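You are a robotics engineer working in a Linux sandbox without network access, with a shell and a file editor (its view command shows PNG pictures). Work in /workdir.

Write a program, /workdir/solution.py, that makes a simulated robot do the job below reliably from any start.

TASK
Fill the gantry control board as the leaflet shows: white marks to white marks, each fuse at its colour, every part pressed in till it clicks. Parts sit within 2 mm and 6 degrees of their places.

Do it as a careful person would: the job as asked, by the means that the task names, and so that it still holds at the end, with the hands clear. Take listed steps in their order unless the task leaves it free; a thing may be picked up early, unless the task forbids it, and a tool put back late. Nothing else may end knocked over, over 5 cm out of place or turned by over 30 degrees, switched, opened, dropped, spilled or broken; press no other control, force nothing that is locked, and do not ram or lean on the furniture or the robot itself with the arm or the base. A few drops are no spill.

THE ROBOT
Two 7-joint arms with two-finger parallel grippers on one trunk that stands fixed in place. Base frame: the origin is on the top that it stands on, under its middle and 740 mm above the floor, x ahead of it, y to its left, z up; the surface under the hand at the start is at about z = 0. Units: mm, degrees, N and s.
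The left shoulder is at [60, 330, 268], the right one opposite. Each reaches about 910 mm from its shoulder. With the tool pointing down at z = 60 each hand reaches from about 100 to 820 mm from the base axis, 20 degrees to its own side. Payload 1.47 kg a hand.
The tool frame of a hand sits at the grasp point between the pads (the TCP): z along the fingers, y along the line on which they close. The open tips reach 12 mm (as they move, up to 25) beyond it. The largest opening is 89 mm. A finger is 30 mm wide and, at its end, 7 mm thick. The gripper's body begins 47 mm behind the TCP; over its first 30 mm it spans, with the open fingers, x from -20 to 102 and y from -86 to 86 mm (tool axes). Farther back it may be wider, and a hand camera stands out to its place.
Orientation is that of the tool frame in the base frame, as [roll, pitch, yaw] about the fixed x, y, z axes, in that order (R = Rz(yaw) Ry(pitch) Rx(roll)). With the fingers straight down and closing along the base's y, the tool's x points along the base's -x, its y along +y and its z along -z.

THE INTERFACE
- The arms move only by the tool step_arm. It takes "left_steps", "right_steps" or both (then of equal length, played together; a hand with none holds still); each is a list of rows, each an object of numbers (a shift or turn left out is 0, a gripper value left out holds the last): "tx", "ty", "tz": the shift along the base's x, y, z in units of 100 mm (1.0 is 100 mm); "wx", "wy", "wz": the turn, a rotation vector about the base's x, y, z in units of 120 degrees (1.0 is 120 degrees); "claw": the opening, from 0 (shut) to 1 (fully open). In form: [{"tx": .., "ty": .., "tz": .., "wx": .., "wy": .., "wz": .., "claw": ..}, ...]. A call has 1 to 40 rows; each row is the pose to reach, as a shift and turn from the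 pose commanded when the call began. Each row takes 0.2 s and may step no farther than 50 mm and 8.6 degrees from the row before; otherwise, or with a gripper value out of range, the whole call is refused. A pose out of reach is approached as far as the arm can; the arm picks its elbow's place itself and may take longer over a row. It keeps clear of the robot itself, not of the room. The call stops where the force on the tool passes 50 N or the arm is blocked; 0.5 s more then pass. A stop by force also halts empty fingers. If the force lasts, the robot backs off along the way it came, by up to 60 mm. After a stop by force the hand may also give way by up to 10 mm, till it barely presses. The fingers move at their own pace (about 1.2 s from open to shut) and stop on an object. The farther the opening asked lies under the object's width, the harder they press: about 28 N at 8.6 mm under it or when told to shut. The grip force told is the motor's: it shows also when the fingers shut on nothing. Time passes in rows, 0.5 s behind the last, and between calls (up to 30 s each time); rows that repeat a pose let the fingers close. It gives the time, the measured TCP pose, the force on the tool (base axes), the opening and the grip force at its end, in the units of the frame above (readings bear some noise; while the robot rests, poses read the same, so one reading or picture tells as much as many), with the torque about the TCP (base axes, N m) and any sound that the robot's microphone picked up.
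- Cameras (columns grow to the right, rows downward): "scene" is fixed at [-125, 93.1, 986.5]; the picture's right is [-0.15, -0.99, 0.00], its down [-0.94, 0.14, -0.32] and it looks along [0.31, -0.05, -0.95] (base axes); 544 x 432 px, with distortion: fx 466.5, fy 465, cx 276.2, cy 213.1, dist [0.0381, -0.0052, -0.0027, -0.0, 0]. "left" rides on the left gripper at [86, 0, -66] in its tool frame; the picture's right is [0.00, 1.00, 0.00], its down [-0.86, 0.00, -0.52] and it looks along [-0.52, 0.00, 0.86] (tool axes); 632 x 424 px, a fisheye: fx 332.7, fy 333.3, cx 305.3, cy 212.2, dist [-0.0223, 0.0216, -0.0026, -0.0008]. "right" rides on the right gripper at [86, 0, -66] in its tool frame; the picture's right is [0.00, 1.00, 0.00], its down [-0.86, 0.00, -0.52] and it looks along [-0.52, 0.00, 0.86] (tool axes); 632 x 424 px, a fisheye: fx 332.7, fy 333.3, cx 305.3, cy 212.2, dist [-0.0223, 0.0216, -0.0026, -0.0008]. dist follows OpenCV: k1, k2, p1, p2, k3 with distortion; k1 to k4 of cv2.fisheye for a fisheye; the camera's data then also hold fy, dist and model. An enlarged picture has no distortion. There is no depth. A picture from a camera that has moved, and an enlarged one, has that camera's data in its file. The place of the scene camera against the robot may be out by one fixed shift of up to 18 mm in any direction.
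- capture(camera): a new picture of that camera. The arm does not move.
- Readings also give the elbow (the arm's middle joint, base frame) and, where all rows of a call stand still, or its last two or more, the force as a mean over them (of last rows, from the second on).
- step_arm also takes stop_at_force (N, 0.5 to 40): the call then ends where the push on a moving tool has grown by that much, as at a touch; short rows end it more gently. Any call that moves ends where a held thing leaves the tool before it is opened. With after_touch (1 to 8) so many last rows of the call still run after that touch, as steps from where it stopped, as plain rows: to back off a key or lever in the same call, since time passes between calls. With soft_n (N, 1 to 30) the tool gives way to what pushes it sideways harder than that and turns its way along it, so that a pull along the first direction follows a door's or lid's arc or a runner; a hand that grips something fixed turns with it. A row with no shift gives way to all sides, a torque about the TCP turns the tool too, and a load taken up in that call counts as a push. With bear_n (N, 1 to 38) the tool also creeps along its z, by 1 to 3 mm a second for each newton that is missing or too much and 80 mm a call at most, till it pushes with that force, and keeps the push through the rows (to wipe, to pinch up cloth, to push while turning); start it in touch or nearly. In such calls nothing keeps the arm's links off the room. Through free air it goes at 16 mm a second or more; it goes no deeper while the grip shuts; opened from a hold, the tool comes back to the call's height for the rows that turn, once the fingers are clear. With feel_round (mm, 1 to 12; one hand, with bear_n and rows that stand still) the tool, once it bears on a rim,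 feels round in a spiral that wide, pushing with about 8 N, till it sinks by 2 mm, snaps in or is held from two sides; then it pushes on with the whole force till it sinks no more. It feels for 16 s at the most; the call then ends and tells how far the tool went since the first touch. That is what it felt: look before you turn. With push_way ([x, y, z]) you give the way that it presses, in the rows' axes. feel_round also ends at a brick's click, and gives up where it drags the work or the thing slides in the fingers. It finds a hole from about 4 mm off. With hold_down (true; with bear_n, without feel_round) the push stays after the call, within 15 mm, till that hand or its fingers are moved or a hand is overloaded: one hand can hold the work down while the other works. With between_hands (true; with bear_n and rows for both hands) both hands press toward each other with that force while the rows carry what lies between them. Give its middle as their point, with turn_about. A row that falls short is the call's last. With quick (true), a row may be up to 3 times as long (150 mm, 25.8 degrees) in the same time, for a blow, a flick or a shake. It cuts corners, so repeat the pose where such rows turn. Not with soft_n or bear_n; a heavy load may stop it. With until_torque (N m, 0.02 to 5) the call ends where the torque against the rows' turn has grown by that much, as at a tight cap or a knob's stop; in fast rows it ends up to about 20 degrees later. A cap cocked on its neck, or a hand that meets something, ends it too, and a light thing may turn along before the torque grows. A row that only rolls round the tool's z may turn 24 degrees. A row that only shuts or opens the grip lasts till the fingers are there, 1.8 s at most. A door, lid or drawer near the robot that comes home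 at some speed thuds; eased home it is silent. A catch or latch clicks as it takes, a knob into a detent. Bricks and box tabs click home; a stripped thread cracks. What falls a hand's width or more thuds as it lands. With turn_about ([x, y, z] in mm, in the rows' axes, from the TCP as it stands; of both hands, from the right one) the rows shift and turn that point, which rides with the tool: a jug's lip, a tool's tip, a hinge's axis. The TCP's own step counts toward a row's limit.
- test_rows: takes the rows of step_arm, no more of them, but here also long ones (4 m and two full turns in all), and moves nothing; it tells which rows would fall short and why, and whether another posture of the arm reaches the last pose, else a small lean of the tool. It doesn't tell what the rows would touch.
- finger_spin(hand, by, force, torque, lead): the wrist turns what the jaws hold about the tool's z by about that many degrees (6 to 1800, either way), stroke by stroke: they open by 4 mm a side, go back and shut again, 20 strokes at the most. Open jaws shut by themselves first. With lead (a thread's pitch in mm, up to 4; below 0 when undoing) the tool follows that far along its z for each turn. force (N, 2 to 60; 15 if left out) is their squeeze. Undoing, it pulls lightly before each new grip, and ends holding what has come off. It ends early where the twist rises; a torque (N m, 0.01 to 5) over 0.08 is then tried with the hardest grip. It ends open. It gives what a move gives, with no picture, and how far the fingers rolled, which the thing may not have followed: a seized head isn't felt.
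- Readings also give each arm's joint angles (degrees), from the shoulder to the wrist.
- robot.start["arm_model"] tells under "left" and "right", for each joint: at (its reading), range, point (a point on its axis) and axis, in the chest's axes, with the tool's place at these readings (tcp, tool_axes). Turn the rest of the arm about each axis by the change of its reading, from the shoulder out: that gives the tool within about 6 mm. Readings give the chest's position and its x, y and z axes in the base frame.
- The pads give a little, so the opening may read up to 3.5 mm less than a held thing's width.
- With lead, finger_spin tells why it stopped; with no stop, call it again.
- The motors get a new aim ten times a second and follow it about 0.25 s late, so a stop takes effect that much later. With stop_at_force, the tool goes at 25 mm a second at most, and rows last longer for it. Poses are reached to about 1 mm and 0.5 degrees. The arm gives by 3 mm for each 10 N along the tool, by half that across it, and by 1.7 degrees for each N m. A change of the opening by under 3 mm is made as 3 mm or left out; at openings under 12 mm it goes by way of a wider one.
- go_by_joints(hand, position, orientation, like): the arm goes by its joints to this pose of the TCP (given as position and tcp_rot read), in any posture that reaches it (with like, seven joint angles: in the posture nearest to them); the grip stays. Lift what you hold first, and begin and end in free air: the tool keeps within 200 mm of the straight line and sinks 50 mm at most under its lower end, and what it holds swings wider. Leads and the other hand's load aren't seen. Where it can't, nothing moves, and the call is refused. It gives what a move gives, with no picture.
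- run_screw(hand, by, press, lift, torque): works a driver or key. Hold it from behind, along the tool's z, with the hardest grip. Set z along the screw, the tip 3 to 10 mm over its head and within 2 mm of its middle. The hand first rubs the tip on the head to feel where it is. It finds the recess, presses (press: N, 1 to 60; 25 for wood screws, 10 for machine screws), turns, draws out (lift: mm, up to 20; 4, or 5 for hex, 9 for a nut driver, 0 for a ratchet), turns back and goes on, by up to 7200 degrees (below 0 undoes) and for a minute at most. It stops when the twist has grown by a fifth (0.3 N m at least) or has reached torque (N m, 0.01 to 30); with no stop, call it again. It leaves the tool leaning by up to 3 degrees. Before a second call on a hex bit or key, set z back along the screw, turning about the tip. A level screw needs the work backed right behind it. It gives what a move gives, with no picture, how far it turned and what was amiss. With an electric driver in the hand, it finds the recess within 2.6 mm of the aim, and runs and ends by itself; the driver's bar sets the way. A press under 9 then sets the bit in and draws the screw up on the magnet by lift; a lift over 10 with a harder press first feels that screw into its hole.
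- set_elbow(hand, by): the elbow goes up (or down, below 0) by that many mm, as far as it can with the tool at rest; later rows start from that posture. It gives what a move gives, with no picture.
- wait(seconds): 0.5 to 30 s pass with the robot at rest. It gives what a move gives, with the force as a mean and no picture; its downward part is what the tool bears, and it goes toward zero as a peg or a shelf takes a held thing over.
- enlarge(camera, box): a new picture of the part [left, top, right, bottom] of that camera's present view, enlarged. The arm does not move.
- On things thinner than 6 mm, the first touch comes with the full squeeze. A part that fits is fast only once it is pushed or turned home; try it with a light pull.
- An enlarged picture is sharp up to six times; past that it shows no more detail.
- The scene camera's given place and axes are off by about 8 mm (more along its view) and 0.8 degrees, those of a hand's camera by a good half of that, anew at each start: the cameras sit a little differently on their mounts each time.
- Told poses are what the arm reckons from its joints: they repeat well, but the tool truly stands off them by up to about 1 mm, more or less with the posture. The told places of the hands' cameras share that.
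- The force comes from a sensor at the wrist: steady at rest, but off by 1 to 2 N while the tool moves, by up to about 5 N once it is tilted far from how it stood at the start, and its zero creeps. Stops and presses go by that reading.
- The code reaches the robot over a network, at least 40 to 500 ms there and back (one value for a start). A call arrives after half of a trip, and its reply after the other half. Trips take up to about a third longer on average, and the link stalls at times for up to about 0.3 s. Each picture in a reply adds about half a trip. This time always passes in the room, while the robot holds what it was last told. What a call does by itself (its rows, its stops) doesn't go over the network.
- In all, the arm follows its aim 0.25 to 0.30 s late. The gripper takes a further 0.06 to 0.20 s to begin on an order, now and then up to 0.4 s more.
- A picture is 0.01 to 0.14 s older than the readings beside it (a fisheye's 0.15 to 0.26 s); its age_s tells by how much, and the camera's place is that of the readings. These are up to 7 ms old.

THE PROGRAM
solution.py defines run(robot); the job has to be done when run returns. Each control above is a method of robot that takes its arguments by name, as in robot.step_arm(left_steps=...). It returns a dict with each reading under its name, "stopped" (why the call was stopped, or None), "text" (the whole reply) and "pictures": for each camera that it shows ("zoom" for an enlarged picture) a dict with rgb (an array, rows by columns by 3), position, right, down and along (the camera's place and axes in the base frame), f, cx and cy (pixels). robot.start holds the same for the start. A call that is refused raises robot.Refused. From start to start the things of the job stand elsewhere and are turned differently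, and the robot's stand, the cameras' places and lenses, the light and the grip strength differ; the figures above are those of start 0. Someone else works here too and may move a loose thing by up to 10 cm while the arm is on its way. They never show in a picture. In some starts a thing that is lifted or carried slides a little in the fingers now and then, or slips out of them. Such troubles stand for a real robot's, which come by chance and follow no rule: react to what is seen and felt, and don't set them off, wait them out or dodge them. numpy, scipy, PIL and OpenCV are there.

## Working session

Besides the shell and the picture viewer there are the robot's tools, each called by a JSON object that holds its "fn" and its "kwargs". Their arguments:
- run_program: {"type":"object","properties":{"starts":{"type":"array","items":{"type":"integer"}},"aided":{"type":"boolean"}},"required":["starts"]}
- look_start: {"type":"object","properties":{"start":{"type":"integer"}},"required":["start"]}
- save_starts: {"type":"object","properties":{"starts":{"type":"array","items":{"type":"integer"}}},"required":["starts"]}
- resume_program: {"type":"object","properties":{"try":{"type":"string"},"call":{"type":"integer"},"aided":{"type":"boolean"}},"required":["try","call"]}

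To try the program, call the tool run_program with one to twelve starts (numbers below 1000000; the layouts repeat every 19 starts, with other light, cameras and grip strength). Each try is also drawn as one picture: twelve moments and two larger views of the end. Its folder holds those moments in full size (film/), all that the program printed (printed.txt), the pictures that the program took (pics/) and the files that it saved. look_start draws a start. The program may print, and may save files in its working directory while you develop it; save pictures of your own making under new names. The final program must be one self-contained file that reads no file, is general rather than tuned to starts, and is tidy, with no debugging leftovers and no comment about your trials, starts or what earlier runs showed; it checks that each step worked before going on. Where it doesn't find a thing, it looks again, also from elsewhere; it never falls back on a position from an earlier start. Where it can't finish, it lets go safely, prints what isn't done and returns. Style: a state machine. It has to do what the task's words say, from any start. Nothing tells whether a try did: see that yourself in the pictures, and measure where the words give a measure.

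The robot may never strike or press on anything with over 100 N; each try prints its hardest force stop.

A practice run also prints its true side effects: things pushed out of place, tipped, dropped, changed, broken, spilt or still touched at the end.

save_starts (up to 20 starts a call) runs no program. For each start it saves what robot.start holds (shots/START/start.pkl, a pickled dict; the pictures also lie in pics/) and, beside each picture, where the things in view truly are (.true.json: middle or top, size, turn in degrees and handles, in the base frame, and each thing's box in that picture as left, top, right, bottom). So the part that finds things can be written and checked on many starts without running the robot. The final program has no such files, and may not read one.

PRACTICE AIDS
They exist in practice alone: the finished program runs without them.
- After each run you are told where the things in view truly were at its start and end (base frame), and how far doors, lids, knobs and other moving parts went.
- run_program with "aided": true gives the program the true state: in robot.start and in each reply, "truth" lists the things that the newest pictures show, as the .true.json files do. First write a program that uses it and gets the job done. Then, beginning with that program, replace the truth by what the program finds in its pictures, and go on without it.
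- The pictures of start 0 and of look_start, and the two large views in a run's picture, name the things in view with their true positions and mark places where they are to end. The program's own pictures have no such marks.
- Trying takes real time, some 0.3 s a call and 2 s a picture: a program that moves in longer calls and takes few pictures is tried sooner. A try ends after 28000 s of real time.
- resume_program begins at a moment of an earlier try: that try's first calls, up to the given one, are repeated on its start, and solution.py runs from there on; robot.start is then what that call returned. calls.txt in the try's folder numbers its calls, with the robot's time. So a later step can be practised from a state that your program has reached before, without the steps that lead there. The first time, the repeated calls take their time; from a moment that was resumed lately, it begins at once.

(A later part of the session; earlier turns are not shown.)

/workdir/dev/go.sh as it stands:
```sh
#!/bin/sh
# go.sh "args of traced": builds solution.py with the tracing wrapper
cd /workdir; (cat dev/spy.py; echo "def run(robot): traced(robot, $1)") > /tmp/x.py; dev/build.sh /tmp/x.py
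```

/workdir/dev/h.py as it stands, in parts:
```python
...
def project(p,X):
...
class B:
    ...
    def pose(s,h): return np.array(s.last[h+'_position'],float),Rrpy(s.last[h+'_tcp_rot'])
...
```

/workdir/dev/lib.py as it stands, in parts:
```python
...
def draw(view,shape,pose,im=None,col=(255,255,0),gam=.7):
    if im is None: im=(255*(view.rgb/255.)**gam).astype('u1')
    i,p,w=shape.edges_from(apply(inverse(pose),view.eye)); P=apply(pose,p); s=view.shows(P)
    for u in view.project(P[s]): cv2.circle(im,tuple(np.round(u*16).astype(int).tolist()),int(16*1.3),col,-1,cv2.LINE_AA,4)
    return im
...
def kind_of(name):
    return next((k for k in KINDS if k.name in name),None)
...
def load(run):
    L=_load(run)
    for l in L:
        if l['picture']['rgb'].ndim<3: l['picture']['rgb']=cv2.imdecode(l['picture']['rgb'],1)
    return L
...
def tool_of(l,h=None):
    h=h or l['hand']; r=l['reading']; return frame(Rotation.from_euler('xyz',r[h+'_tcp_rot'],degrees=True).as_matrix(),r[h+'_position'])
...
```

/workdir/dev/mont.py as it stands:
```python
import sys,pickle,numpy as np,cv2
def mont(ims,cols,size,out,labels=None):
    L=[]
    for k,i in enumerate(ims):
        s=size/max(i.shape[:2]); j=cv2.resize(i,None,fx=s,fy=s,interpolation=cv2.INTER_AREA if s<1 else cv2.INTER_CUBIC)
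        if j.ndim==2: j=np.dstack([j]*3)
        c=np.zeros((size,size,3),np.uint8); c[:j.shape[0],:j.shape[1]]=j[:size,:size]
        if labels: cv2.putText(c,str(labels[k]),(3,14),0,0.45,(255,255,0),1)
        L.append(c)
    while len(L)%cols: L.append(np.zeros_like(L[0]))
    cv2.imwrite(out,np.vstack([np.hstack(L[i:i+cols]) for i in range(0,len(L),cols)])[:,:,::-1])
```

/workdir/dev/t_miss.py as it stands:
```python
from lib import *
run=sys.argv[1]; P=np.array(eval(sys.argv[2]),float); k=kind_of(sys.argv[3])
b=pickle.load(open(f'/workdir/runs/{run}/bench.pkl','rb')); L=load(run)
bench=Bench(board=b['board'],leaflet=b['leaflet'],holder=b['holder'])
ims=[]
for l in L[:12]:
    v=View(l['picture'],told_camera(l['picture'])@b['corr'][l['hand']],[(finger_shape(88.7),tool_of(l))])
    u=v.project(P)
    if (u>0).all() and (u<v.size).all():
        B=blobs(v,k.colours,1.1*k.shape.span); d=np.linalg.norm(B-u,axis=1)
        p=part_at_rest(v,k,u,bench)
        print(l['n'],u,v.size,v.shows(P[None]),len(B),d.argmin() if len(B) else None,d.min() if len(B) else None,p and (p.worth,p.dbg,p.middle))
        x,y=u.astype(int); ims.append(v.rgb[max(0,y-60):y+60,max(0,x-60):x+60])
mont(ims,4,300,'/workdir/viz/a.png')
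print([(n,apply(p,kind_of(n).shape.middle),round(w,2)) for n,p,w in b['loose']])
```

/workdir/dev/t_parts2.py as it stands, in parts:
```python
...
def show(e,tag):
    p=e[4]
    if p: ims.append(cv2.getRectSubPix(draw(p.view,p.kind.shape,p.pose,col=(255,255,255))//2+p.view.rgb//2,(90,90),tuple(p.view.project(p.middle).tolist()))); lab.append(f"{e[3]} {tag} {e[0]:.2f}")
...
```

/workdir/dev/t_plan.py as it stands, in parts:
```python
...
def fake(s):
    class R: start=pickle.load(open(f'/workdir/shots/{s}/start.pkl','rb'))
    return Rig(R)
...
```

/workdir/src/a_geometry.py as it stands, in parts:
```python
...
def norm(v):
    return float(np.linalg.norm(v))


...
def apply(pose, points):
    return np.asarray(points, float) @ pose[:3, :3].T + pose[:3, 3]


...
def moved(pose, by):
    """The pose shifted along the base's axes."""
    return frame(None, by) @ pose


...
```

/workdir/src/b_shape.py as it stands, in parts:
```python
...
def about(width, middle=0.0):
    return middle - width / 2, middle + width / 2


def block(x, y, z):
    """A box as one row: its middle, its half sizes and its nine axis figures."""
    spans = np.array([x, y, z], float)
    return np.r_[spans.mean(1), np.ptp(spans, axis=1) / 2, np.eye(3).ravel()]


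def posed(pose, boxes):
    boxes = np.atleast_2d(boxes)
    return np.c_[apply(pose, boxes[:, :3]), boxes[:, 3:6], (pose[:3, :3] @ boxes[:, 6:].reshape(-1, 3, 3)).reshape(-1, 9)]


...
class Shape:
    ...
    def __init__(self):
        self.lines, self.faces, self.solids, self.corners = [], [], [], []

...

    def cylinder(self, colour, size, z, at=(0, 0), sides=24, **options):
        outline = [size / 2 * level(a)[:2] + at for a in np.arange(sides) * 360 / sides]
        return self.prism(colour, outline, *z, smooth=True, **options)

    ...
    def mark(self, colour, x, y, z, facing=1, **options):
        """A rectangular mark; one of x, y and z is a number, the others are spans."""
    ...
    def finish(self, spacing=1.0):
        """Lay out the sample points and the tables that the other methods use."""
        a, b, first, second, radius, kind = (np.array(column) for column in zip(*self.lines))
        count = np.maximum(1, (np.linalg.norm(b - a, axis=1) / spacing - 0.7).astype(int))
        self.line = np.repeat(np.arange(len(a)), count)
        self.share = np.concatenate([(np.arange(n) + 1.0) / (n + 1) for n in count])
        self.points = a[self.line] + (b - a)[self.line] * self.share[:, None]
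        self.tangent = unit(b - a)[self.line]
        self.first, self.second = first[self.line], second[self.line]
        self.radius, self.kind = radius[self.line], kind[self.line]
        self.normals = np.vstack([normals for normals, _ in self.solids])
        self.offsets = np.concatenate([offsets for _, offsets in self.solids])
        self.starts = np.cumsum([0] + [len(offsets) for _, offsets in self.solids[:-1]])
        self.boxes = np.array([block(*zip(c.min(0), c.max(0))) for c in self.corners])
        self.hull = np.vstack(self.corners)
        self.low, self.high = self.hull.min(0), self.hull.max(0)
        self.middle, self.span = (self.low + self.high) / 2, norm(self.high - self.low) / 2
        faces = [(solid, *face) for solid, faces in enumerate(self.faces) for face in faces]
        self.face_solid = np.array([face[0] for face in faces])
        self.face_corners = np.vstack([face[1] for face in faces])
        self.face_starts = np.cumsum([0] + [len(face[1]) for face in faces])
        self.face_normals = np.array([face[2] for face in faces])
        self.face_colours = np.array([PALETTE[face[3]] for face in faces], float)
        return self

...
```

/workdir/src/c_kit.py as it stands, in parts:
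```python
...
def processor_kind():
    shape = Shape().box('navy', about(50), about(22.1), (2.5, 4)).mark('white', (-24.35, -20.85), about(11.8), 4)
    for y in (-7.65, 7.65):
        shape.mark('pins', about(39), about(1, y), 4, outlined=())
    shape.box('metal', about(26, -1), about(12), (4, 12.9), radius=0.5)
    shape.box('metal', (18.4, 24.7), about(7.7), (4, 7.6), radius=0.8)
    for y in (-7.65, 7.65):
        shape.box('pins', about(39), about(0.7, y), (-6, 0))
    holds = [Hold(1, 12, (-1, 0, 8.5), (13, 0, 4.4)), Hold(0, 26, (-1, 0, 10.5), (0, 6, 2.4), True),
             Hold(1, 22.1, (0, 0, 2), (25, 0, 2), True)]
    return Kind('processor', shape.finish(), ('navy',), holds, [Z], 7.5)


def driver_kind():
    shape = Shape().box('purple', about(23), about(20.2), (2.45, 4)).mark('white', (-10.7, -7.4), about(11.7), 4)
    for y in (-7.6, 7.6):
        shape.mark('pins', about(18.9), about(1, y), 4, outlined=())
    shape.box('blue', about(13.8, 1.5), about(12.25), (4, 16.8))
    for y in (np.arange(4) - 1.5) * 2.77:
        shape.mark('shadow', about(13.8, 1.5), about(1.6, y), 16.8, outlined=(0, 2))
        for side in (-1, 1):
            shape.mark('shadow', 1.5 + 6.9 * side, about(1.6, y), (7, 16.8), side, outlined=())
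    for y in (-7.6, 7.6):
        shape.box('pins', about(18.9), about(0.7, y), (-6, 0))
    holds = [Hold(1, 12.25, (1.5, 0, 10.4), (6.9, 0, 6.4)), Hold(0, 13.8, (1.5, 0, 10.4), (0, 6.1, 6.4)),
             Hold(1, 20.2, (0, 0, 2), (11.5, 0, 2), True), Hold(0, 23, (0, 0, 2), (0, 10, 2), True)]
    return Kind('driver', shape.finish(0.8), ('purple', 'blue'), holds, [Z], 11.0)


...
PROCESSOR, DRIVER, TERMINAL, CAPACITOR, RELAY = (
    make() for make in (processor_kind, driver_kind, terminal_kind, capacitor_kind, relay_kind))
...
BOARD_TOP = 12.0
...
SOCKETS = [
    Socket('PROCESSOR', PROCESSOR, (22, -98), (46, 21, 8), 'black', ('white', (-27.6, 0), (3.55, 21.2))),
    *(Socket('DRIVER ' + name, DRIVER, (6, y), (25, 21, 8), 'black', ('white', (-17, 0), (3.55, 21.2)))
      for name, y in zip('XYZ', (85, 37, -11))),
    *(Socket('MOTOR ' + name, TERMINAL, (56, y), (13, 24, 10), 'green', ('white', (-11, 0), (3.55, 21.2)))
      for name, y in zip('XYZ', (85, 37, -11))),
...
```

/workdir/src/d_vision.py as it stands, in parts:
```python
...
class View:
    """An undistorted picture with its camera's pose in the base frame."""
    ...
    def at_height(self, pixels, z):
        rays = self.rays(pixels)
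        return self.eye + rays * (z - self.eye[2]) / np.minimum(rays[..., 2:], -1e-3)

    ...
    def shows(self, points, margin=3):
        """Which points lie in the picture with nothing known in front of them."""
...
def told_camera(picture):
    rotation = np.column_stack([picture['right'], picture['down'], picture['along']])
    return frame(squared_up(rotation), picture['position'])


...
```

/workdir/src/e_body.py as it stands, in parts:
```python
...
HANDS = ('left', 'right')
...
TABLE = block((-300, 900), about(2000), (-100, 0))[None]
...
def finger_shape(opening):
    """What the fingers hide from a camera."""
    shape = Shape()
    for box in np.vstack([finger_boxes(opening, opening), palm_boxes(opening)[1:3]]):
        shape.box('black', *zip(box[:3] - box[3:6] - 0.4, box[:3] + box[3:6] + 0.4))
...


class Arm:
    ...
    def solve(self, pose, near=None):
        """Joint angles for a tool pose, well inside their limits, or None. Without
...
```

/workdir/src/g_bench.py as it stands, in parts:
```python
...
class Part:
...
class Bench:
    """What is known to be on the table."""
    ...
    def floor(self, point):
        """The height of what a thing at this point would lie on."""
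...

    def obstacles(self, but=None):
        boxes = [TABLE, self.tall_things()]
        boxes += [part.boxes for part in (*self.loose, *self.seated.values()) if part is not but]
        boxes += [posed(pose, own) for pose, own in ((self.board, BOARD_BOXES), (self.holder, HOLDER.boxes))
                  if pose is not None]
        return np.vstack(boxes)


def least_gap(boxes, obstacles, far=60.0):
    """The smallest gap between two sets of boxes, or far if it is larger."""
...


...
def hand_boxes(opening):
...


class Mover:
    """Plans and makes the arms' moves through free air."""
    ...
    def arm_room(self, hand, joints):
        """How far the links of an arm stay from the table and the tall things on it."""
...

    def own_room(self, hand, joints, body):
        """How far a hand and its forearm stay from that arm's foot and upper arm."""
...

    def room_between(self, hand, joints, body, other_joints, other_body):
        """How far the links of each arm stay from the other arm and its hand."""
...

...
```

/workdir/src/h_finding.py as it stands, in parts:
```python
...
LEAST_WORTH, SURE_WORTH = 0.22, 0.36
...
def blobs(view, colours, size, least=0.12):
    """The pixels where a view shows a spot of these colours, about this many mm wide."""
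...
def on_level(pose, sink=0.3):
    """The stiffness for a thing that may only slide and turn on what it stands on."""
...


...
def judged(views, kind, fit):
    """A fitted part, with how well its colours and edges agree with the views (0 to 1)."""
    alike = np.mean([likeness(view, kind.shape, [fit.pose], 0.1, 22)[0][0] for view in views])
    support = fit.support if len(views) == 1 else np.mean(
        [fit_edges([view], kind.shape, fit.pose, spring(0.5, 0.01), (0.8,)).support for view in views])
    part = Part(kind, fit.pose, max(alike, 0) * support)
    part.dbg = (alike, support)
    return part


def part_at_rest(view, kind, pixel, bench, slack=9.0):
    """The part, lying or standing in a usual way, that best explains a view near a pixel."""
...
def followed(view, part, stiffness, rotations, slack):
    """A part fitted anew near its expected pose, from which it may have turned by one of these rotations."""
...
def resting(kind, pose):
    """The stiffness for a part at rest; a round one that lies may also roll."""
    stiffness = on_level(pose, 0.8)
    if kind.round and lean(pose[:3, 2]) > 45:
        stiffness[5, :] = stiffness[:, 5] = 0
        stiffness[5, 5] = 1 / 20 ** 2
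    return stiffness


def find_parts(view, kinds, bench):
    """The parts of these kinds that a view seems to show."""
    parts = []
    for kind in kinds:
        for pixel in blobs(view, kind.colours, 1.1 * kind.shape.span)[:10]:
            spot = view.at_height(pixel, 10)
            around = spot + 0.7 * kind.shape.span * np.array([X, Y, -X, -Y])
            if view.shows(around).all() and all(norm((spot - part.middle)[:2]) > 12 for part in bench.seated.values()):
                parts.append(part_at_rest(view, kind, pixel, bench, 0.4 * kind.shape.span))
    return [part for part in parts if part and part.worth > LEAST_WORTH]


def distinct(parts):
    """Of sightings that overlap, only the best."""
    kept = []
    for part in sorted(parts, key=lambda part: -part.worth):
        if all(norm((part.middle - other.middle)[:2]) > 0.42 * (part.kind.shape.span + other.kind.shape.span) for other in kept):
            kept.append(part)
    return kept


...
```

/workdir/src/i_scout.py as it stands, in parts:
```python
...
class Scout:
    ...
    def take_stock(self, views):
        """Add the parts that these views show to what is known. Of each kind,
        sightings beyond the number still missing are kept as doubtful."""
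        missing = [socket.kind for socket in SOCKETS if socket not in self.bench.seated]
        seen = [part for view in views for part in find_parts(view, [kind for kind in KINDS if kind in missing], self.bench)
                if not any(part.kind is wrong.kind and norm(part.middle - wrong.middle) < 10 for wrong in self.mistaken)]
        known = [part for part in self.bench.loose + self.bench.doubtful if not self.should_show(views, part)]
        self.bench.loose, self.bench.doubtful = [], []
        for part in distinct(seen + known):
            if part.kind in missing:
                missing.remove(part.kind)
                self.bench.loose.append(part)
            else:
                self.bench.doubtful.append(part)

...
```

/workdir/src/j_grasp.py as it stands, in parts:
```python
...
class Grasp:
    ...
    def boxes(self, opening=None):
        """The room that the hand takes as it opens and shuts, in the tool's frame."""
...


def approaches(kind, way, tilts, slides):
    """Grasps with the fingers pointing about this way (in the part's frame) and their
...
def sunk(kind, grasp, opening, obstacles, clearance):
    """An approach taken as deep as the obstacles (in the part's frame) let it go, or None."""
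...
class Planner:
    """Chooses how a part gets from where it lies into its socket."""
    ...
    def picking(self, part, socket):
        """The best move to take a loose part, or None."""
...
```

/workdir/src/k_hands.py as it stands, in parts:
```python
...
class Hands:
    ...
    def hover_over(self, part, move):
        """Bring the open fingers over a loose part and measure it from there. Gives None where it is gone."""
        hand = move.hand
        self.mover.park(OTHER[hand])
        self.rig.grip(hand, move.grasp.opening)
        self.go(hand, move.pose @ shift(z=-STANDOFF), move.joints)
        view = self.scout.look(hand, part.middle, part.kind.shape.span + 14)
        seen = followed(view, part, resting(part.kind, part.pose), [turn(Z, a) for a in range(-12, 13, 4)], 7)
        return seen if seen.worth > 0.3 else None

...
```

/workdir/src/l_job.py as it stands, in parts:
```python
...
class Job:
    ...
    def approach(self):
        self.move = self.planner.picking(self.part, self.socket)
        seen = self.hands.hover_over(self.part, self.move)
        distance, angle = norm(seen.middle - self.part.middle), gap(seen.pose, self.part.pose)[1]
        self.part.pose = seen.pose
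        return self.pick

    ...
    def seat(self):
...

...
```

```bash
cd /workdir; cat runs/015_start4/trace.txt; cat > dev/show.py <<'E'
from lib import *
def view_of(l): return View(l['picture'],l.get('camera',told_camera(l['picture'])),[(finger_shape(l['reading'][l['hand']+'_gripper_width']),tool_of(l))])
if __name__=='__main__':
    L=load(sys.argv[1]); I=eval(sys.argv[2]); I=[I] if isinstance(I,int) else list(I); ims=[]
    for i in I:
        l=L[i]; v=view_of(l); im=(255*(v.rgb/255.)**.7).astype('u1')
        for n,p0,p1,w in l.get('fits',[])[-1:] if len(sys.argv)<5 else []: im=draw(v,kind_of(n).shape,p1,im)
        ims.append(im)
    size=int(sys.argv[3]) if len(sys.argv)>3 else 400
    mont(ims,min(len(ims),1600//size),size,'/workdir/viz/a.png',[f'{i} {L[i]["tag"][0]} {L[i]["hand"]}' for i in I])
E
cd dev; python show.py 015_start4 'range(-4,0)'
```

```text
[0 t=0 real=0] begin None
[2 t=2 real=1] survey None
[75 t=87 real=71] choose None
[75 t=87 real=71] locate PROCESSOR
[75 t=87 real=71] approach PROCESSOR
    plan [483.32 330.55   8.04] ('left', 9.2, 'hold1 w12 +13 z[ 0.  0. -1.] x[-1.  0. -0.] tip[-0.99  0.    5.43] A191')
      #76 step_arm left {} pos [241.0, 58.4, 174.5] F [0.2, -0.3, 0.0] w 25.2 g 0.1 | None | []
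    followed#22 processor worth 0.62 moved [-0.14 -1.54  0.99] turned [ 0.1  -0.16 -0.17]
[79 t=110 real=81] pick PROCESSOR
      #82 step_arm left {'stop_at_force': 4.0} pos [484.1, 330.1, 36.0] F [0.0, -0.1, 0.2] w 25.2 g 0.1 | None | []
      #83 step_arm left {} pos [483.9, 330.1, 35.9] F [-0.1, -0.2, 0.0] w 12.6 g 28.1 | None | []
[85 t=116 real=84] route PROCESSOR
    followed#23 processor worth 0.48 moved [-0.11 -0.01  0.01] turned [-0.11  0.19  0.77]
[87 t=117 real=85] lay_down PROCESSOR
      #89 step_arm left {'stop_at_force': 4.0} pos [308.7, 319.7, 36.3] F [-0.8, -0.1, 1.1] w 12.6 g 28.2 | stopped in row 10 (left hand): the force on the tool changed by as much as was asked; the commanded pose now lies on the row's line, as far along as the tool got | []
      #90 step_arm left {} pos [308.7, 319.7, 36.3] F [-0.3, -0.1, 0.1] w 22.6 g 0.0 | None | []
[92 t=128 real=92] locate PROCESSOR
[92 t=128 real=92] approach PROCESSOR
    plan [309.85 320.2    9.44] ('left', 9.5, 'hold1 w12 +13 z[-0.2   0.   -0.98] x[ 0.98  0.   -0.2 ] tip[-1.12  0.    7.93] A130')
      #93 step_arm left {} pos [309.0, 319.9, 71.1] F [0.0, -0.2, 0.0] w 25.2 g 0.1 | None | []
    followed#24 processor worth 0.58 moved [-0.05  0.3  -0.72] turned [-0.24 -0.1  -0.54]
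[96 t=136 real=99] pick PROCESSOR
      #99 step_arm left {'stop_at_force': 4.0} pos [313.5, 323.1, 37.8] F [0.3, 0.0, 0.2] w 25.2 g 0.0 | None | []
      #100 step_arm left {} pos [313.7, 323.1, 38.2] F [0.7, 0.0, 1.8] w 12.6 g 27.9 | None | []
[102 t=142 real=102] route PROCESSOR
    followed#25 processor worth 0.46 moved [-0.22  0.25  0.14] turned [ 0.07  0.18 -0.28]
[104 t=143 real=104] lay_down PROCESSOR
      #106 step_arm left {'stop_at_force': 4.0} pos [294.4, 299.8, 38.1] F [-0.4, 0.1, 1.0] w 12.6 g 27.6 | stopped in row 10 (left hand): the force on the tool changed by as much as was asked; the commanded pose now lies on the row's line, as far along as the tool got | []
      #107 step_arm left {} pos [294.3, 299.8, 38.1] F [-0.2, 0.0, 0.0] w 22.6 g 0.1 | None | []
[109 t=150 real=108] locate PROCESSOR
[109 t=150 real=108] approach PROCESSOR
    plan [289.91 300.1    8.72] ('left', 9.5, 'hold1 w12 +13 z[-0.21  0.   -0.98] x[ 0.98  0.   -0.21] tip[-1.1   0.    8.01] A127')
      #110 step_arm left {} pos [294.0, 299.7, 73.0] F [0.1, 0.3, 0.1] w 25.5 g 0.0 | None | []
    followed#26 processor worth 0.60 moved [-0.03  0.01  0.23] turned [0.25 0.17 0.56]
[113 t=155 real=113] pick PROCESSOR
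      #116 step_arm left {'stop_at_force': 4.0} pos [293.8, 299.7, 37.7] F [0.1, 0.0, 0.0] w 25.2 g 0.0 | None | []
      #117 step_arm left {} pos [294.0, 299.7, 38.1] F [0.4, 0.1, 1.8] w 12.6 g 27.6 | None | []
[119 t=161 real=115] route PROCESSOR
    followed#27 processor worth 0.45 moved [ 0.1   0.51 -0.21] turned [ 0.01  0.05 -0.07]
[121 t=162 real=117] lay_down PROCESSOR
      #123 step_arm left {'stop_at_force': 4.0} pos [293.6, 299.5, 38.3] F [-0.5, 0.1, 1.1] w 12.6 g 27.9 | stopped in row 10 (left hand): the force on the tool changed by as much as was asked; the commanded pose now lies on the row's line, as far along as the tool got | []
      #124 step_arm left {} pos [293.6, 299.5, 38.3] F [-0.3, 0.0, -0.1] w 22.6 g 0.1 | None | []
[126 t=169 real=121] locate PROCESSOR
[126 t=169 real=121] approach PROCESSOR
    plan [289.78 299.9    8.9 ] ('left', 9.5, 'hold1 w12 +13 z[-0.21  0.   -0.98] x[ 0.98  0.   -0.21] tip[-1.1   0.    8.04] A127')
      #127 step_arm left {} pos [293.4, 299.6, 73.3] F [0.0, 0.3, -0.3] w 25.5 g 0.2 | None | []
    followed#28 processor worth 0.59 moved [-0.32  0.11  0.04] turned [0.39 0.26 0.2 ]
[130 t=173 real=125] pick PROCESSOR
      #133 step_arm left {'stop_at_force': 4.0} pos [293.3, 299.5, 38.1] F [0.1, 0.1, 0.1] w 25.2 g 0.0 | None | []
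      #134 step_arm left {} pos [293.5, 299.5, 38.4] F [0.2, 0.2, 1.1] w 12.6 g 28.2 | None | []
[136 t=179 real=128] route PROCESSOR
    followed#29 processor worth 0.46 moved [-0.4   0.38  0.19] turned [-0.29  0.68 -0.09]
[138 t=180 real=130] lay_down PROCESSOR
      #140 step_arm left {'stop_at_force': 4.0} pos [294.5, 299.6, 38.4] F [0.0, -0.1, 0.1] w 12.6 g 28.3 | stopped in row 10 (left hand): the force on the tool changed by as much as was asked; the commanded pose now lies on the row's line, as far along as the tool got | []
      #141 step_arm left {} pos [294.5, 299.6, 38.3] F [-0.1, 0.0, 0.1] w 22.6 g 0.0 | None | []
[143 t=186 real=134] locate PROCESSOR
[143 t=186 real=134] approach PROCESSOR
    plan [290.51 300.12   9.07] ('left', 9.5, 'hold1 w12 +13 z[-0.21  0.   -0.98] x[ 0.98  0.   -0.21] tip[-1.1   0.    8.03] A127')
      #144 step_arm left {} pos [293.7, 299.5, 73.4] F [-0.1, 0.1, -0.3] w 25.5 g 0.0 | None | []
    followed#30 processor worth 0.60 moved [ 0.21  0.08 -0.14] turned [0.31 0.21 0.47]
[147 t=190 real=137] pick PROCESSOR
      #150 step_arm left {'stop_at_force': 4.0} pos [295.0, 300.1, 37.9] F [0.2, -0.3, 0.1] w 25.2 g 0.0 | None | []
      #151 step_arm left {} pos [295.1, 300.1, 38.0] F [0.6, 0.1, 0.7] w 12.6 g 28.0 | None | []
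[153 t=196 real=141] route PROCESSOR
    followed#31 processor worth 0.45 moved [-0.2   0.34 -0.2 ] turned [-0.26  0.46 -0.14]
[155 t=198 real=143] lay_down PROCESSOR
      #157 step_arm left {'stop_at_force': 4.0} pos [294.0, 299.9, 38.2] F [-0.4, 0.1, 1.3] w 12.6 g 27.9 | stopped in row 10 (left hand): the force on the tool changed by as much as was asked; the commanded pose now lies on the row's line, as far along as the tool got | []
      #158 step_arm left {} pos [294.0, 299.9, 38.2] F [0.1, 0.1, 0.1] w 22.6 g 0.0 | None | []
[160 t=204 real=147] locate PROCESSOR
[160 t=204 real=147] approach PROCESSOR
    plan [289.68 300.38   8.88] ('left', 9.5, 'hold1 w12 +13 z[-0.21  0.   -0.98] x[ 0.98  0.   -0.21] tip[-1.11  0.    7.99] A129')
      #161 step_arm left {} pos [294.5, 299.6, 72.9] F [0.0, -0.1, -0.3] w 25.5 g 0.1 | None | []
    followed#32 processor worth 0.60 moved [ 0.08  0.15 -0.08] turned [0.33 0.08 0.35]
[164 t=208 real=150] pick PROCESSOR
      #167 step_arm left {'stop_at_force': 4.0} pos [294.3, 300.1, 37.5] F [0.0, 0.1, 0.1] w 25.2 g 0.0 | None | []
      #168 step_arm left {} pos [294.2, 300.1, 37.8] F [0.0, -0.2, 1.9] w 17.0 g 27.6 | None | []
      #169 step_arm left {} pos [293.9, 300.1, 37.6] F [-0.2, 0.2, 0.0] w 25.5 g 0.1 | None | []
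  TROUBLE the left fingers shut to 17 mm and not on the processor
```

View /workdir/viz/a.png

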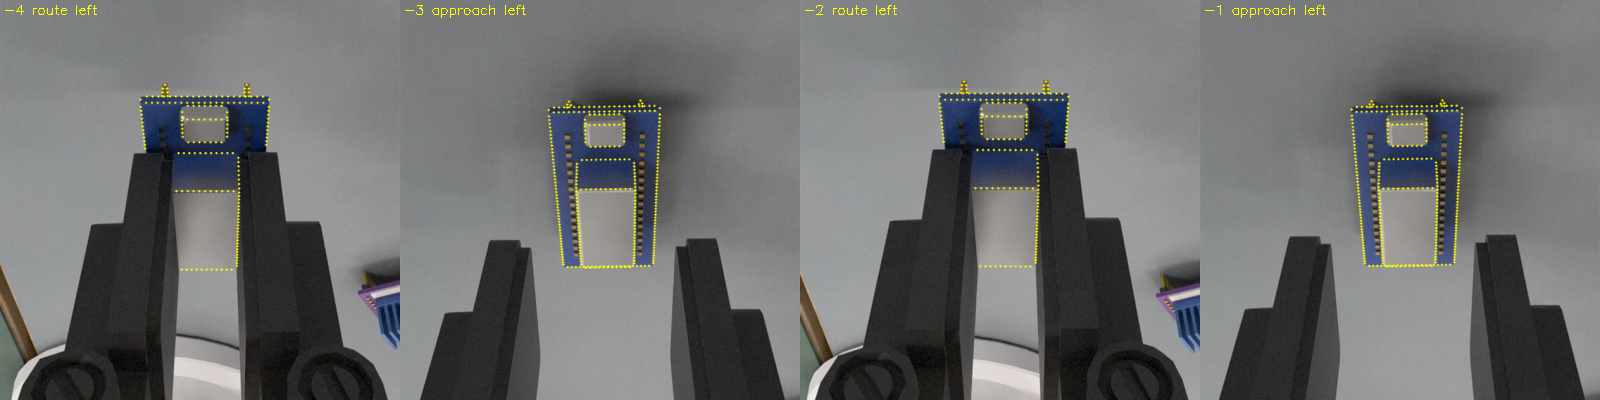

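```bash
cd /workdir/dev; cat > /tmp/t.py <<'E'
import sys; sys.path.insert(0,'/workdir/dev')
from t_plan import *
b=pickle.load(open(f'/workdir/runs/015_start4/bench.pkl','rb'))
rig=fake(4); bench=Bench(board=b['board'],leaflet=b['leaflet'],holder=b['holder']); mover=Mover(rig,bench); P=Planner(mover)
print(b['board'][:3,3],b['leaflet'][:3,3],b['holder'][:3,3],[(n,apply(p,kind_of(n).shape.middle).round(),round(float(w),2)) for n,p,w in b['loose']])
print(rig.arms['right'].pose(Mover.PARKED))
for a in approaches(PROCESSOR,-Z,(0,),(0,))[:2]:
    g=sunk(PROCESSOR,a,25,TABLE,0.4); pose=bench.board@SOCKETS[0].seat@g.tool
    for h in HANDS:
        q=rig.arms[h].solve(pose); print(h,pose[:3,3],pose[:3,0],least_gap(posed(pose,g.boxes(19)),bench.obstacles(),5),q, q is not None and (mover.arm_room(h,q),mover.room_between(h,q,hand_boxes(25),Mover.PARKED,hand_boxes(89)),mover.own_room(h,q,hand_boxes(25))))
E
python /tmp/t.py
```

```text
[294.79  40.09   0.  ] [481.63  34.82   0.9 ] [ 334.12 -194.94   -0.43] [('relay', array([240., 211.,  17.]), 0.84), ('blue fuse', array([ 246., -140.,    2.]), 0.76), ('capacitor', array([437., -80.,   9.]), 0.7), ('driver', array([368., 276.,  13.]), 0.68), ('driver', array([424., 260.,  14.]), 0.67), ('yellow fuse', array([152., -70.,   1.]), 0.63), ('driver', array([168., 235.,  14.]), 0.63), ('processor', array([483., 331.,   8.]), 0.61), ('terminal block', array([ 449., -266.,   12.]), 0.57), ('terminal block', array([402., -23.,   4.]), 0.51), ('terminal block', array([ 424., -159.,   14.]), 0.5), ('red fuse', array([131.,  13.,   1.]), 0.37), ('relay', array([310., -60.,  31.]), 0.24)]
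[[   0.94   -0.34    0.    365.93]
 [  -0.34   -0.94    0.   -441.45]
 [  -0.     -0.     -1.    318.17]
 [   0.      0.      0.      1.  ]]
left [316.03 -57.85  50.25] [-1. -0.  0.] 5 [  56.57   15.95    0.    129.55    0.01   34.5  -123.29] (np.float64(119.76004092360756), np.float64(188.9050341090062), np.float64(178.19087996905455))
right [316.03 -57.85  50.25] [-1. -0.  0.] 5 [  46.72    2.2    -0.    148.76   -0.01   29.03 -133.41] (np.float64(119.7081540942113), np.float64(280.3491342169231), np.float64(135.2437787975976))
left [316.03 -57.85  50.25] [1. 0. 0.] 5 [ 56.56  15.95   0.   129.56   0.01  34.5   56.69] (np.float64(119.76004118075275), np.float64(194.52762483279247), np.float64(178.17498452493214))
right [316.03 -57.85  50.25] [1. 0. 0.] 5 [ 46.74   2.22   0.   148.74  -0.01  29.04  46.61] (np.float64(119.70815414575452), np.float64(280.34907809032376), np.float64(135.29281518843493))
```

```bash
cd /workdir/dev; sed -i "s/for l in L\[:12\]:/for l in L[:12]:/" t_miss.py; python t_miss.py 015_start4 301,215,18 relay | cut -c1-300; sed -i 's/y-60/y-100/; s/y+60/y+100/; s/x-60/x-100/; s/x+60/x+100/' t_miss.py;  python t_miss.py 015_start4 301,215,18 relay >/dev/null
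```

```text
20 [384.88 308.08] [632 632] [ True] 25 10 16.136543484025623 (np.float64(0.6987239931630856), (np.float32(0.84555286), np.float64(0.826351639052017)), array([300.51, 215.78,  18.12]))
23 [321.99 621.  ] [632 632] [False] 14 3 16.774376594736744 (np.float64(0.7568307302381235), (np.float32(0.8203952), np.float64(0.9225197275638107)), array([303.02, 216.58,  16.32]))
[('relay', array([240.4 , 210.63,  17.37]), np.float64(0.84)), ('blue fuse', array([ 245.6 , -139.74,    1.94]), np.float64(0.76)), ('capacitor', array([437.16, -79.63,   8.71]), np.float64(0.7)), ('driver', array([367.58, 276.18,  13.12]), np.float64(0.68)), ('driver', array([423.63, 259.5 ,  13.74
```

View /workdir/viz/a.png

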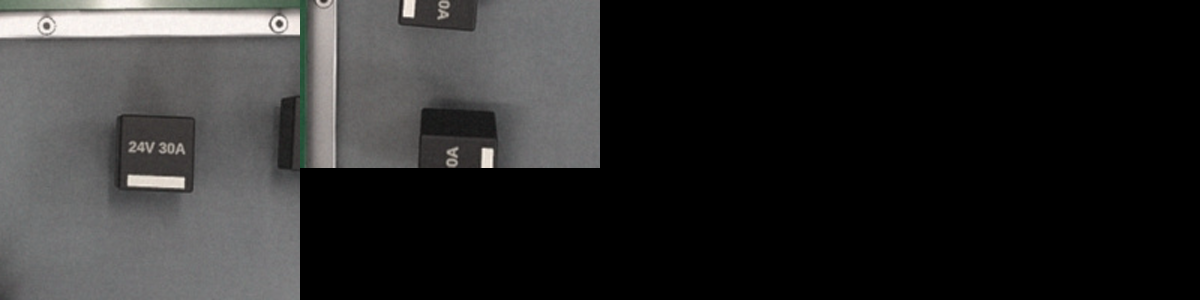

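```bash
cd /workdir; python - <<'E'
p='src/h_finding.py'; s=open(p).read()
i=s.index('def find_parts('); j=s.index('def distinct(')
s=s[:i]+'''def find_parts(view, kinds, bench):
    """The parts of these kinds that a view seems to show."""
    parts = []
    for kind in kinds:
        spots = [spot for spot in view.at_height(blobs(view, kind.colours, 1.1 * kind.shape.span), 10)
                 if view.shows(spot + 0.7 * kind.shape.span * np.array([X, Y, -X, -Y])).all()
                 and all(norm((spot - part.middle)[:2]) > 12 for part in bench.seated.values())]
        parts += [part_at_rest(view, kind, view.project(spot), bench, 0.45 * kind.shape.span) for spot in spots[:18]]
    return [part for part in parts if part and part.worth > LEAST_WORTH]


'''+s[j:]
s=s.replace("""    part = Part(kind, fit.pose, max(alike, 0) * support)
    part.dbg = (alike, support)
    return part
""","""    return Part(kind, fit.pose, max(alike, 0) * support)
""")
open(p,'w').write(s)
p='src/i_scout.py'; s=open(p).read()
s=s.replace("""            if part.kind in missing:
""","""            on_board = self.bench.floor(part.middle) == BOARD_TOP
            if part.kind in missing and (part.worth > SURE_WORTH or not on_board):
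""")
s=s.replace("""Of each kind,
        sightings beyond the number still missing are kept as doubtful.""","""Weak sightings on
        the board, and those beyond the number still missing, are kept as doubtful.""")
open(p,'w').write(s)
p='src/b_shape.py'; s=open(p).read()
s=s.replace("""    def cylinder(self""","""    def bump(self, x, y, z):
        \"\"\"A box that is in the fingers' way but has no clear edges.\"\"\"
        self.bumps.append(block(x, y, z))
        return self

    def cylinder(self""")
s=s.replace("self.lines, self.faces, self.solids, self.corners = [], [], [], []","self.lines, self.faces, self.solids, self.corners, self.bumps = [], [], [], [], []")
s=s.replace("for c in self.corners])\n        self.hull","for c in self.corners] + self.bumps)\n        self.hull")
open(p,'w').write(s)
p='src/c_kit.py'; s=open(p).read()
s=s.replace("shape.mark('pins', about(39), about(1, y), 4, outlined=())","shape.mark('pins', about(39), about(1, y), 4, outlined=()).bump(about(39), about(1, y), (4, 5.3))")
s=s.replace("shape.mark('pins', about(18.9), about(1, y), 4, outlined=())","shape.mark('pins', about(18.9), about(1, y), 4, outlined=()).bump(about(18.9), about(1, y), (4, 5.3))")
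s=s.replace("('navy',), holds, [Z], 7.5)","('navy',), holds, [Z], 6.8)").replace("('purple', 'blue'), holds, [Z], 11.0)","('purple', 'blue'), holds, [Z], 10.0)")
open(p,'w').write(s)
p='src/g_bench.py'; s=open(p).read()
s=s.replace("""    def obstacles(self, but=None):""","""    def grounded(self, part):
        \"\"\"The part with its lowest point on the floor, if it seems to be near it.\"\"\"
        hull = apply(part.pose, part.kind.shape.hull)
        lowest = hull[hull[:, 2].argmin()]
        above = min((lowest[2] - floor for floor in (0.0, self.floor(lowest), self.floor(part.middle))), key=abs)
        return replace(part, pose=moved(part.pose, -above * Z)) if abs(above) < 3.5 else part

    def obstacles(self, but=None):""")
open(p,'w').write(s)
p='src/k_hands.py'; s=open(p).read()
s=s.replace("seen = followed(view, part, resting(part.kind, part.pose),","seen = followed(view, self.bench.grounded(part), resting(part.kind, part.pose),")
open(p,'w').write(s)
p='src/h_finding.py'; s=open(p).read()
s=s.replace("stiffness = on_level(pose, 0.8)","stiffness = on_level(pose, 0.5)")
open(p,'w').write(s)
p='src/l_job.py'; s=open(p).read()
s=s.replace("        self.move = self.planner.picking(self.part, self.socket)\n","        self.part.pose = self.bench.grounded(self.part).pose\n        self.move = self.planner.picking(self.part, self.socket)\n")
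open(p,'w').write(s)
E
sed -i 's/,p.dbg//' dev/t_miss.py; dev/go.sh ""
```

```text
2058 solution.py
```

{"fn": "run_program", "kwargs": {"starts": [4], "aided": true}}

```text
start 4: the program ran to its end; ended at 138 s after 108 calls; force stops 0; side effects: cb processor is still touched; picture: runs/016_start4/film.png
truly, at the start (base frame, mm): purple stepper driver middle [368.0, 275.0, 12.0], turned -123.0 degrees; green terminal block middle [449.0, -266.0, 12.0], turned 97.0 degrees; purple stepper driver middle [424.0, 258.0, 12.0], turned 77.0 degrees; green terminal block middle [403.0, -23.0, 7.0], turned 89.0 degrees; purple stepper driver middle [167.0, 234.0, 12.0], turned 119.0 degrees; green terminal block middle [426.0, -159.0, 12.0], turned -113.0 degrees; red fuse middle [132.0, 13.0, 3.0], turned 177.0 degrees; blue fuse middle [246.0, -140.0, 3.0], turned 121.0 degrees; yellow fuse middle [153.0, -71.0, 3.0], turned -120.0 degrees; black relay middle [301.0, 215.0, 18.0], turned 177.0 degrees; black relay middle [239.0, 209.0, 18.0], turned -5.0 degrees; blue processor module middle [483.0, 329.0, 10.0], turned 140.0 degrees; brown capacitor middle [438.0, -80.0, 9.0], turned 39.0 degrees; control board leaflet middle [577.0, 33.0, 133.0], turned -90.0 degrees; pink parts holder middle [335.0, -195.0, 8.0], turned -90.0 degrees; dark output flange middle [302.0, 550.0, 26.0], turned -80.0 degrees
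truly, at the end (base frame, mm): purple stepper driver middle [368.0, 275.0, 12.0], turned -123.0 degrees; green terminal block middle [449.0, -266.0, 12.0], turned 97.0 degrees; purple stepper driver middle [424.0, 258.0, 12.0], turned 77.0 degrees; green terminal block middle [403.0, -23.0, 7.0], turned 89.0 degrees; purple stepper driver middle [167.0, 234.0, 12.0], turned 119.0 degrees; green terminal block middle [426.0, -159.0, 12.0], turned -113.0 degrees; red fuse middle [132.0, 13.0, 3.0], turned 177.0 degrees; blue fuse middle [246.0, -140.0, 3.0], turned 121.0 degrees; yellow fuse middle [153.0, -71.0, 3.0], turned -120.0 degrees; black relay middle [301.0, 215.0, 18.0], turned 177.0 degrees; black relay middle [239.0, 209.0, 18.0], turned -5.0 degrees; blue processor module middle [317.0, -58.0, 33.0], turned -90.0 degrees; brown capacitor middle [438.0, -80.0, 9.0], turned 39.0 degrees; pink parts holder middle [335.0, -195.0, 8.0], turned -90.0 degrees; control board leaflet middle [577.0, 33.0, 133.0], turned -90.0 degrees; pink puzzle piece middle [340.0, -475.0, 16.0], turned 176.0 degrees
Traceback (most recent call last):
  File "solution.py", line 2052, in traced
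    try: job.run()
         ~~~~~~~^^
  File "solution.py", line 1904, in run
    state = state()
  File "solution.py", line 2044, in w
    try: return f()
                ~^^
  File "solution.py", line 1965, in seat
    goal = hands.enter(self.socket, self.move)
  File "solution.py", line 1877, in enter
    raise Trouble(f'the {self.kind.name} does not enter {socket.name}')
<run_path>.Trouble: the processor does not enter PROCESSOR

time 137.5 real 177 seated 0
```

```bash
cd /workdir; cat > dev/tr.sh <<'E'
#!/bin/sh
# tr.sh run: the trace, shortened
sed -e 's/stopped in row [0-9]* ([a-z]* hand): the force on the tool changed by as much as was asked; the commanded pose now lies on the row.s line, as far along as the tool got/TOUCH/; s/ | None | \[\]//; s/ | \[\]//; s/step_arm //; s/np.float64//g; s/array//g; s/stop_at_force/saf/; s/  */ /g; s/\[ /[/g; s/ \]/]/g' /workdir/runs/$1*/trace.txt
E
chmod +x dev/tr.sh; dev/tr.sh 016_start4 | head -90
```

```text
[0 t=0 real=0] begin None
[2 t=2 real=2] survey None
[75 t=86 real=126] choose None
[75 t=86 real=126] locate PROCESSOR
[75 t=86 real=126] approach PROCESSOR
 plan [482.96 330.47 9.59] ('left', 0.3, 'hold1 w12 +13 z[0. 0. -1.] x[-1. 0. -0.] tip[-1. 0. 6.12] A172')
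 #76 left {} pos [240.8, 59.1, 174.7] F [0.0, -0.1, 0.0] w 25.2 g 0.0
 followed#22 processor worth 0.64 moved [0.3 -1.41 -0.31] turned [0.14 -0.06 -0.13]
[79 t=108 real=145] pick PROCESSOR
 #82 left {'saf': 4.0} pos [483.6, 330.3, 36.2] F [-0.2, -0.3, -0.2] w 25.2 g 0.0
 #83 left {} pos [483.7, 330.3, 36.4] F [0.2, -0.4, 0.6] w 12.6 g 28.0
[85 t=114 real=152] route PROCESSOR
 followed#23 processor worth 0.48 moved [-0.41 0.09 -0.52] turned [-0.23 0.3 -0.05]
[87 t=115 real=155] seat PROCESSOR
 followed#24 processor worth 0.52 moved [0.96 0.92 0.27] turned [-1.22 -0.57 0.12]
 goal [314.79 -59.04 50.99] from here [-0.48 1.46 -16.28 1.19 -0.23 0.03] hold1 w12 +13 z[-0. 0.03 -1.] x[-1. 0. 0.] tip[-2.34 -0.6 5.97] A172
 followed#25 processor worth 0.53 moved [-0.17 0.07 0.23] turned [0.12 0.57 0.37]
 goal [314.6 -58.87 50.75] from here [-0.28 -0.19 -10.06 -0.26 0.36 -0.3] hold1 w12 +13 z[0.01 0.02 -1.] x[-1. 0.01 -0.01] tip[-2.2 -0.66 5.73] A189
 #97 left {'saf': 4.0} pos [315.1, -59.0, 56.2] F [0.6, -0.6, 0.0] w 12.6 g 27.5 | TOUCH
 followed#26 processor worth 0.54 moved [-0.35 -0.08 0.] turned [0.24 -0.11 0.04]
 goal [314.99 -58.65 50.81] from here [-0.37 -0.09 -8.79 -0.52 -0.27 0.12] hold1 w12 +13 z[0.01 0.02 -1.] x[-1. 0.01 -0.] tip[-1.84 -0.56 5.73] A191
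 #102 left {'saf': 4.0} pos [315.6, -58.9, 56.0] F [0.3, 0.0, 0.0] w 12.6 g 28.2 | TOUCH
 followed#27 processor worth 0.54 moved [0.26 0.17 -0.13] turned [0.18 -0.04 -0.07]
 goal [314.78 -58.89 50.71] from here [-0.46 0.13 -8.89 -0.19 -0.32 0.1] hold1 w12 +13 z[0. 0.02 -1.] x[-1. 0.01 -0.] tip[-2.1 -0.73 5.87] A187
 #107 left {'saf': 4.0} pos [314.8, -58.9, 56.0] F [0.4, -0.8, -1.4] w 12.6 g 28.1 | TOUCH
 TROUBLE the processor does not enter PROCESSOR
```

```bash
cd /workdir; sed -n 94,99p runs/016_start4/calls.txt; cat > solution.py <<'E'
def run(robot):
    print({k: v for k, v in robot.start.items() if k.startswith('left') and 'joint' not in k})
    for i in range(13):
        r = robot.step_arm(left_steps=[{'tz': -0.012}] * 3)
        t = [x for x in r.get('truth') or [] if 'processor' in x['name']]
        print(r['left_position'], r['left_ft_force'], r['left_gripper_width'], r['stopped'], t and (t[0]['centre'], t[0]['foot_top_z']), [l for l in r['text'].split('\n') if 'click' in l.lower() or 'sound' in l.lower()])
        if r['left_ft_force'][2] > 32: break
    print(r['text']); print(r.keys())
E
```

```text
94 125.6 s wait
95 125.7 s enlarge
96 126.5 s go_by_joints
97 128.0 s step_arm
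98 128.8 s go_by_joints
99 129.9 s wait
```

{"fn": "resume_program", "kwargs": {"try": "016_start4", "call": 97, "aided": true}}

```text
start 4: the program ran to its end; ended at 143 s after 13 calls; force stops 0; side effects: cb processor is still touched; picture: runs/017_start4/film.png
truly, at the start (base frame, mm): purple stepper driver middle [368.0, 275.0, 12.0], turned -123.0 degrees; green terminal block middle [449.0, -266.0, 12.0], turned 97.0 degrees; purple stepper driver middle [424.0, 258.0, 12.0], turned 77.0 degrees; green terminal block middle [403.0, -23.0, 7.0], turned 89.0 degrees; purple stepper driver middle [167.0, 234.0, 12.0], turned 119.0 degrees; green terminal block middle [426.0, -159.0, 12.0], turned -113.0 degrees; red fuse middle [132.0, 13.0, 3.0], turned 177.0 degrees; blue fuse middle [246.0, -140.0, 3.0], turned 121.0 degrees; yellow fuse middle [153.0, -71.0, 3.0], turned -120.0 degrees; black relay middle [301.0, 215.0, 18.0], turned 177.0 degrees; black relay middle [239.0, 209.0, 18.0], turned -5.0 degrees; blue processor module middle [483.0, 329.0, 10.0], turned 140.0 degrees; brown capacitor middle [438.0, -80.0, 9.0], turned 39.0 degrees; control board leaflet middle [577.0, 33.0, 133.0], turned -90.0 degrees; pink parts holder middle [335.0, -195.0, 8.0], turned -90.0 degrees; dark output flange middle [302.0, 550.0, 26.0], turned -80.0 degrees
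truly, at the end (base frame, mm): purple stepper driver middle [368.0, 275.0, 12.0], turned -123.0 degrees; green terminal block middle [449.0, -266.0, 12.0], turned 97.0 degrees; purple stepper driver middle [424.0, 258.0, 12.0], turned 77.0 degrees; green terminal block middle [403.0, -23.0, 7.0], turned 89.0 degrees; purple stepper driver middle [167.0, 234.0, 12.0], turned 119.0 degrees; green terminal block middle [426.0, -159.0, 12.0], turned -113.0 degrees; red fuse middle [132.0, 13.0, 3.0], turned 177.0 degrees; blue fuse middle [246.0, -140.0, 3.0], turned 121.0 degrees; yellow fuse middle [153.0, -71.0, 3.0], turned -120.0 degrees; black relay middle [301.0, 215.0, 18.0], turned 177.0 degrees; black relay middle [239.0, 209.0, 18.0], turned -5.0 degrees; blue processor module middle [317.0, -58.0, 24.0], turned -90.0 degrees; brown capacitor middle [438.0, -80.0, 9.0], turned 39.0 degrees; pink parts holder middle [335.0, -195.0, 8.0], turned -90.0 degrees; control board leaflet middle [577.0, 33.0, 133.0], turned -90.0 degrees; pink puzzle piece middle [340.0, -475.0, 16.0], turned 176.0 degrees
ow': [128.8, 220.0, 535.9]}
[315.0, -59.0, 56.1] [2.7, 0.5, 2.6] 12.6 None ([317.0, -58.0, 29.0], [19.0, 39.0]) []
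[315.1, -59.0, 56.0] [0.8, 1.7, 5.2] 12.6 None ([317.0, -58.0, 29.0], [19.0, 39.0]) []
[315.0, -59.1, 55.7] [1.5, 2.2, 6.6] 12.6 None ([317.0, -58.0, 29.0], [19.0, 39.0]) []
[315.1, -59.2, 55.2] [-0.3, 3.0, 8.7] 12.6 None ([317.0, -58.0, 28.0], [19.0, 38.0]) []
[315.0, -59.3, 54.8] [-1.3, 4.4, 11.2] 12.6 None ([317.0, -58.0, 28.0], [18.0, 38.0]) []
[315.0, -59.3, 54.7] [-1.5, 4.5, 12.1] 12.6 None ([317.0, -58.0, 28.0], [18.0, 38.0]) []
[314.9, -59.3, 54.1] [-2.0, 5.3, 14.2] 12.6 None ([317.0, -58.0, 27.0], [17.0, 37.0]) []
[314.9, -59.3, 53.6] [-2.3, 5.9, 15.8] 12.6 None ([317.0, -58.0, 27.0], [17.0, 36.0]) []
[315.1, -59.2, 51.1] [-1.7, 5.2, 13.8] 12.6 None ([317.0, -58.0, 24.0], [14.0, 34.0]) []
[315.1, -59.2, 51.1] [-2.4, 5.7, 14.7] 12.6 None ([317.0, -58.0, 24.0], [14.0, 34.0]) []
[315.1, -59.2, 51.1] [-2.9, 6.7, 16.7] 12.6 None ([317.0, -58.0, 24.0], [14.0, 34.0]) []
[315.1, -59.2, 51.1] [-4.2, 8.5, 21.3] 12.6 None ([317.0, -58.0, 24.0], [14.0, 34.0]) []
[315.1, -59.2, 51.0] [-3.2, 9.5, 23.1] 12.6 None ([317.0, -58.0, 24.0], [14.0, 34.0]) []
time: 143.4
left_position: [315.1, -59.2, 51.0]
left_tcp_rot: [178.3, 0.6, 179.6]
left_ft_force: [-3.2, 9.5, 23.1]
left_mean force: [-3.26, 9.35, 23.0]
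left_wrist_torque: [0.25, 0.1, 0.01]
left_gripper_width: 12.6
left_grip_force: 28.1
left_joint angles: [58.4, 16.5, -1.2, 128.3, -1.8, 36.3, -121.7]
left_elbow: [131.1, 217.0, 533.9]
right_position: [366.1, -441.6, 317.9]
right_tcp_rot: [-180.0, 0.2, -80.0]
right_ft_force: [-0.1, 0.3, 0.1]
right_mean force: [-0.09, 0.27, -0.05]
right_wrist_torque: [-0.05, 0.0, 0.0]
right_gripper_width: 88.8
right_grip_force: 0.1
right_joint angles: [-20.0, -29.9, -0.1, 129.9, 0.1, 80.1, 59.9]
right_elbow: [-34.1, -295.7, 547.9]
left joints allow a turn about the tool's z of: [90.0, -340.0]
chest position: [-0.2, -0.0, 268.1]
chest axes: [[1.0, 0.0, 0.0002], [0.0, 1.0, 0.0], [-0.0002, 0.0, 1.0]]
dict_keys(['stopped', 'text', 'time', 'left_position', 'left_tcp_rot', 'left_ft_force', 'left_mean force', 'left_wrist_torque', 'left_gripper_width', 'left_grip_force', 'left_joint angles', 'left_elbow', 'right_position', 'right_tcp_rot', 'right_ft_force', 'right_mean force', 'right_wrist_torque', 'right_gripper_width', 'right_grip_force', 'right_joint angles', 'right_elbow', "left joints allow a turn about the tool's z of", 'chest position', 'chest axes', 'truth', 'pictures'])
```

```bash
cd /workdir; cat runs/017_start4/printed.txt | head -3 | cut -c1-600; cat > solution.py <<'E'
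def run(robot):
    for i in range(3):
        r = robot.step_arm(left_steps=[{'tz': -0.012 * (k + 1)} for k in range(4)])
        print(r['left_position'], r['left_ft_force'], [l for l in r['text'].split('\n') if not l.startswith(('left', 'right', 'chest'))], [k for k in r if not k.startswith(('left', 'right', 'chest'))])
    r = robot.step_arm(left_steps=[{'tz': 0.02 * (k + 1)} for k in range(5)])
    for i in range(5):
        r = robot.step_arm(left_steps=[{'tz': 0.015}] * 2)
        print(r['left_position'], r['left_ft_force'], [(x['centre']) for x in r['truth'] if 'processor' in x['name']], [l for l in r['text'].split('\n') if not l.startswith(('left', 'right', 'chest'))])
    print([x for x in r['truth'] if 'processor' in x['name']], r['pictures'].keys())
E
```

```text
{'left_position': [315.1, -59.0, 56.1], 'left_tcp_rot': [178.4, 0.6, 179.6], 'left_ft_force': [0.6, -0.6, 0.0], 'left_wrist_torque': [0.04, 0.01, 0.01], 'left_gripper_width': 12.6, 'left_grip_force': 27.6, 'left_elbow': [128.8, 220.0, 535.9]}
[315.0, -59.0, 56.1] [2.7, 0.5, 2.6] 12.6 None ([317.0, -58.0, 29.0], [19.0, 39.0]) []
[315.1, -59.0, 56.0] [0.8, 1.7, 5.2] 12.6 None ([317.0, -58.0, 29.0], [19.0, 39.0]) []
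```

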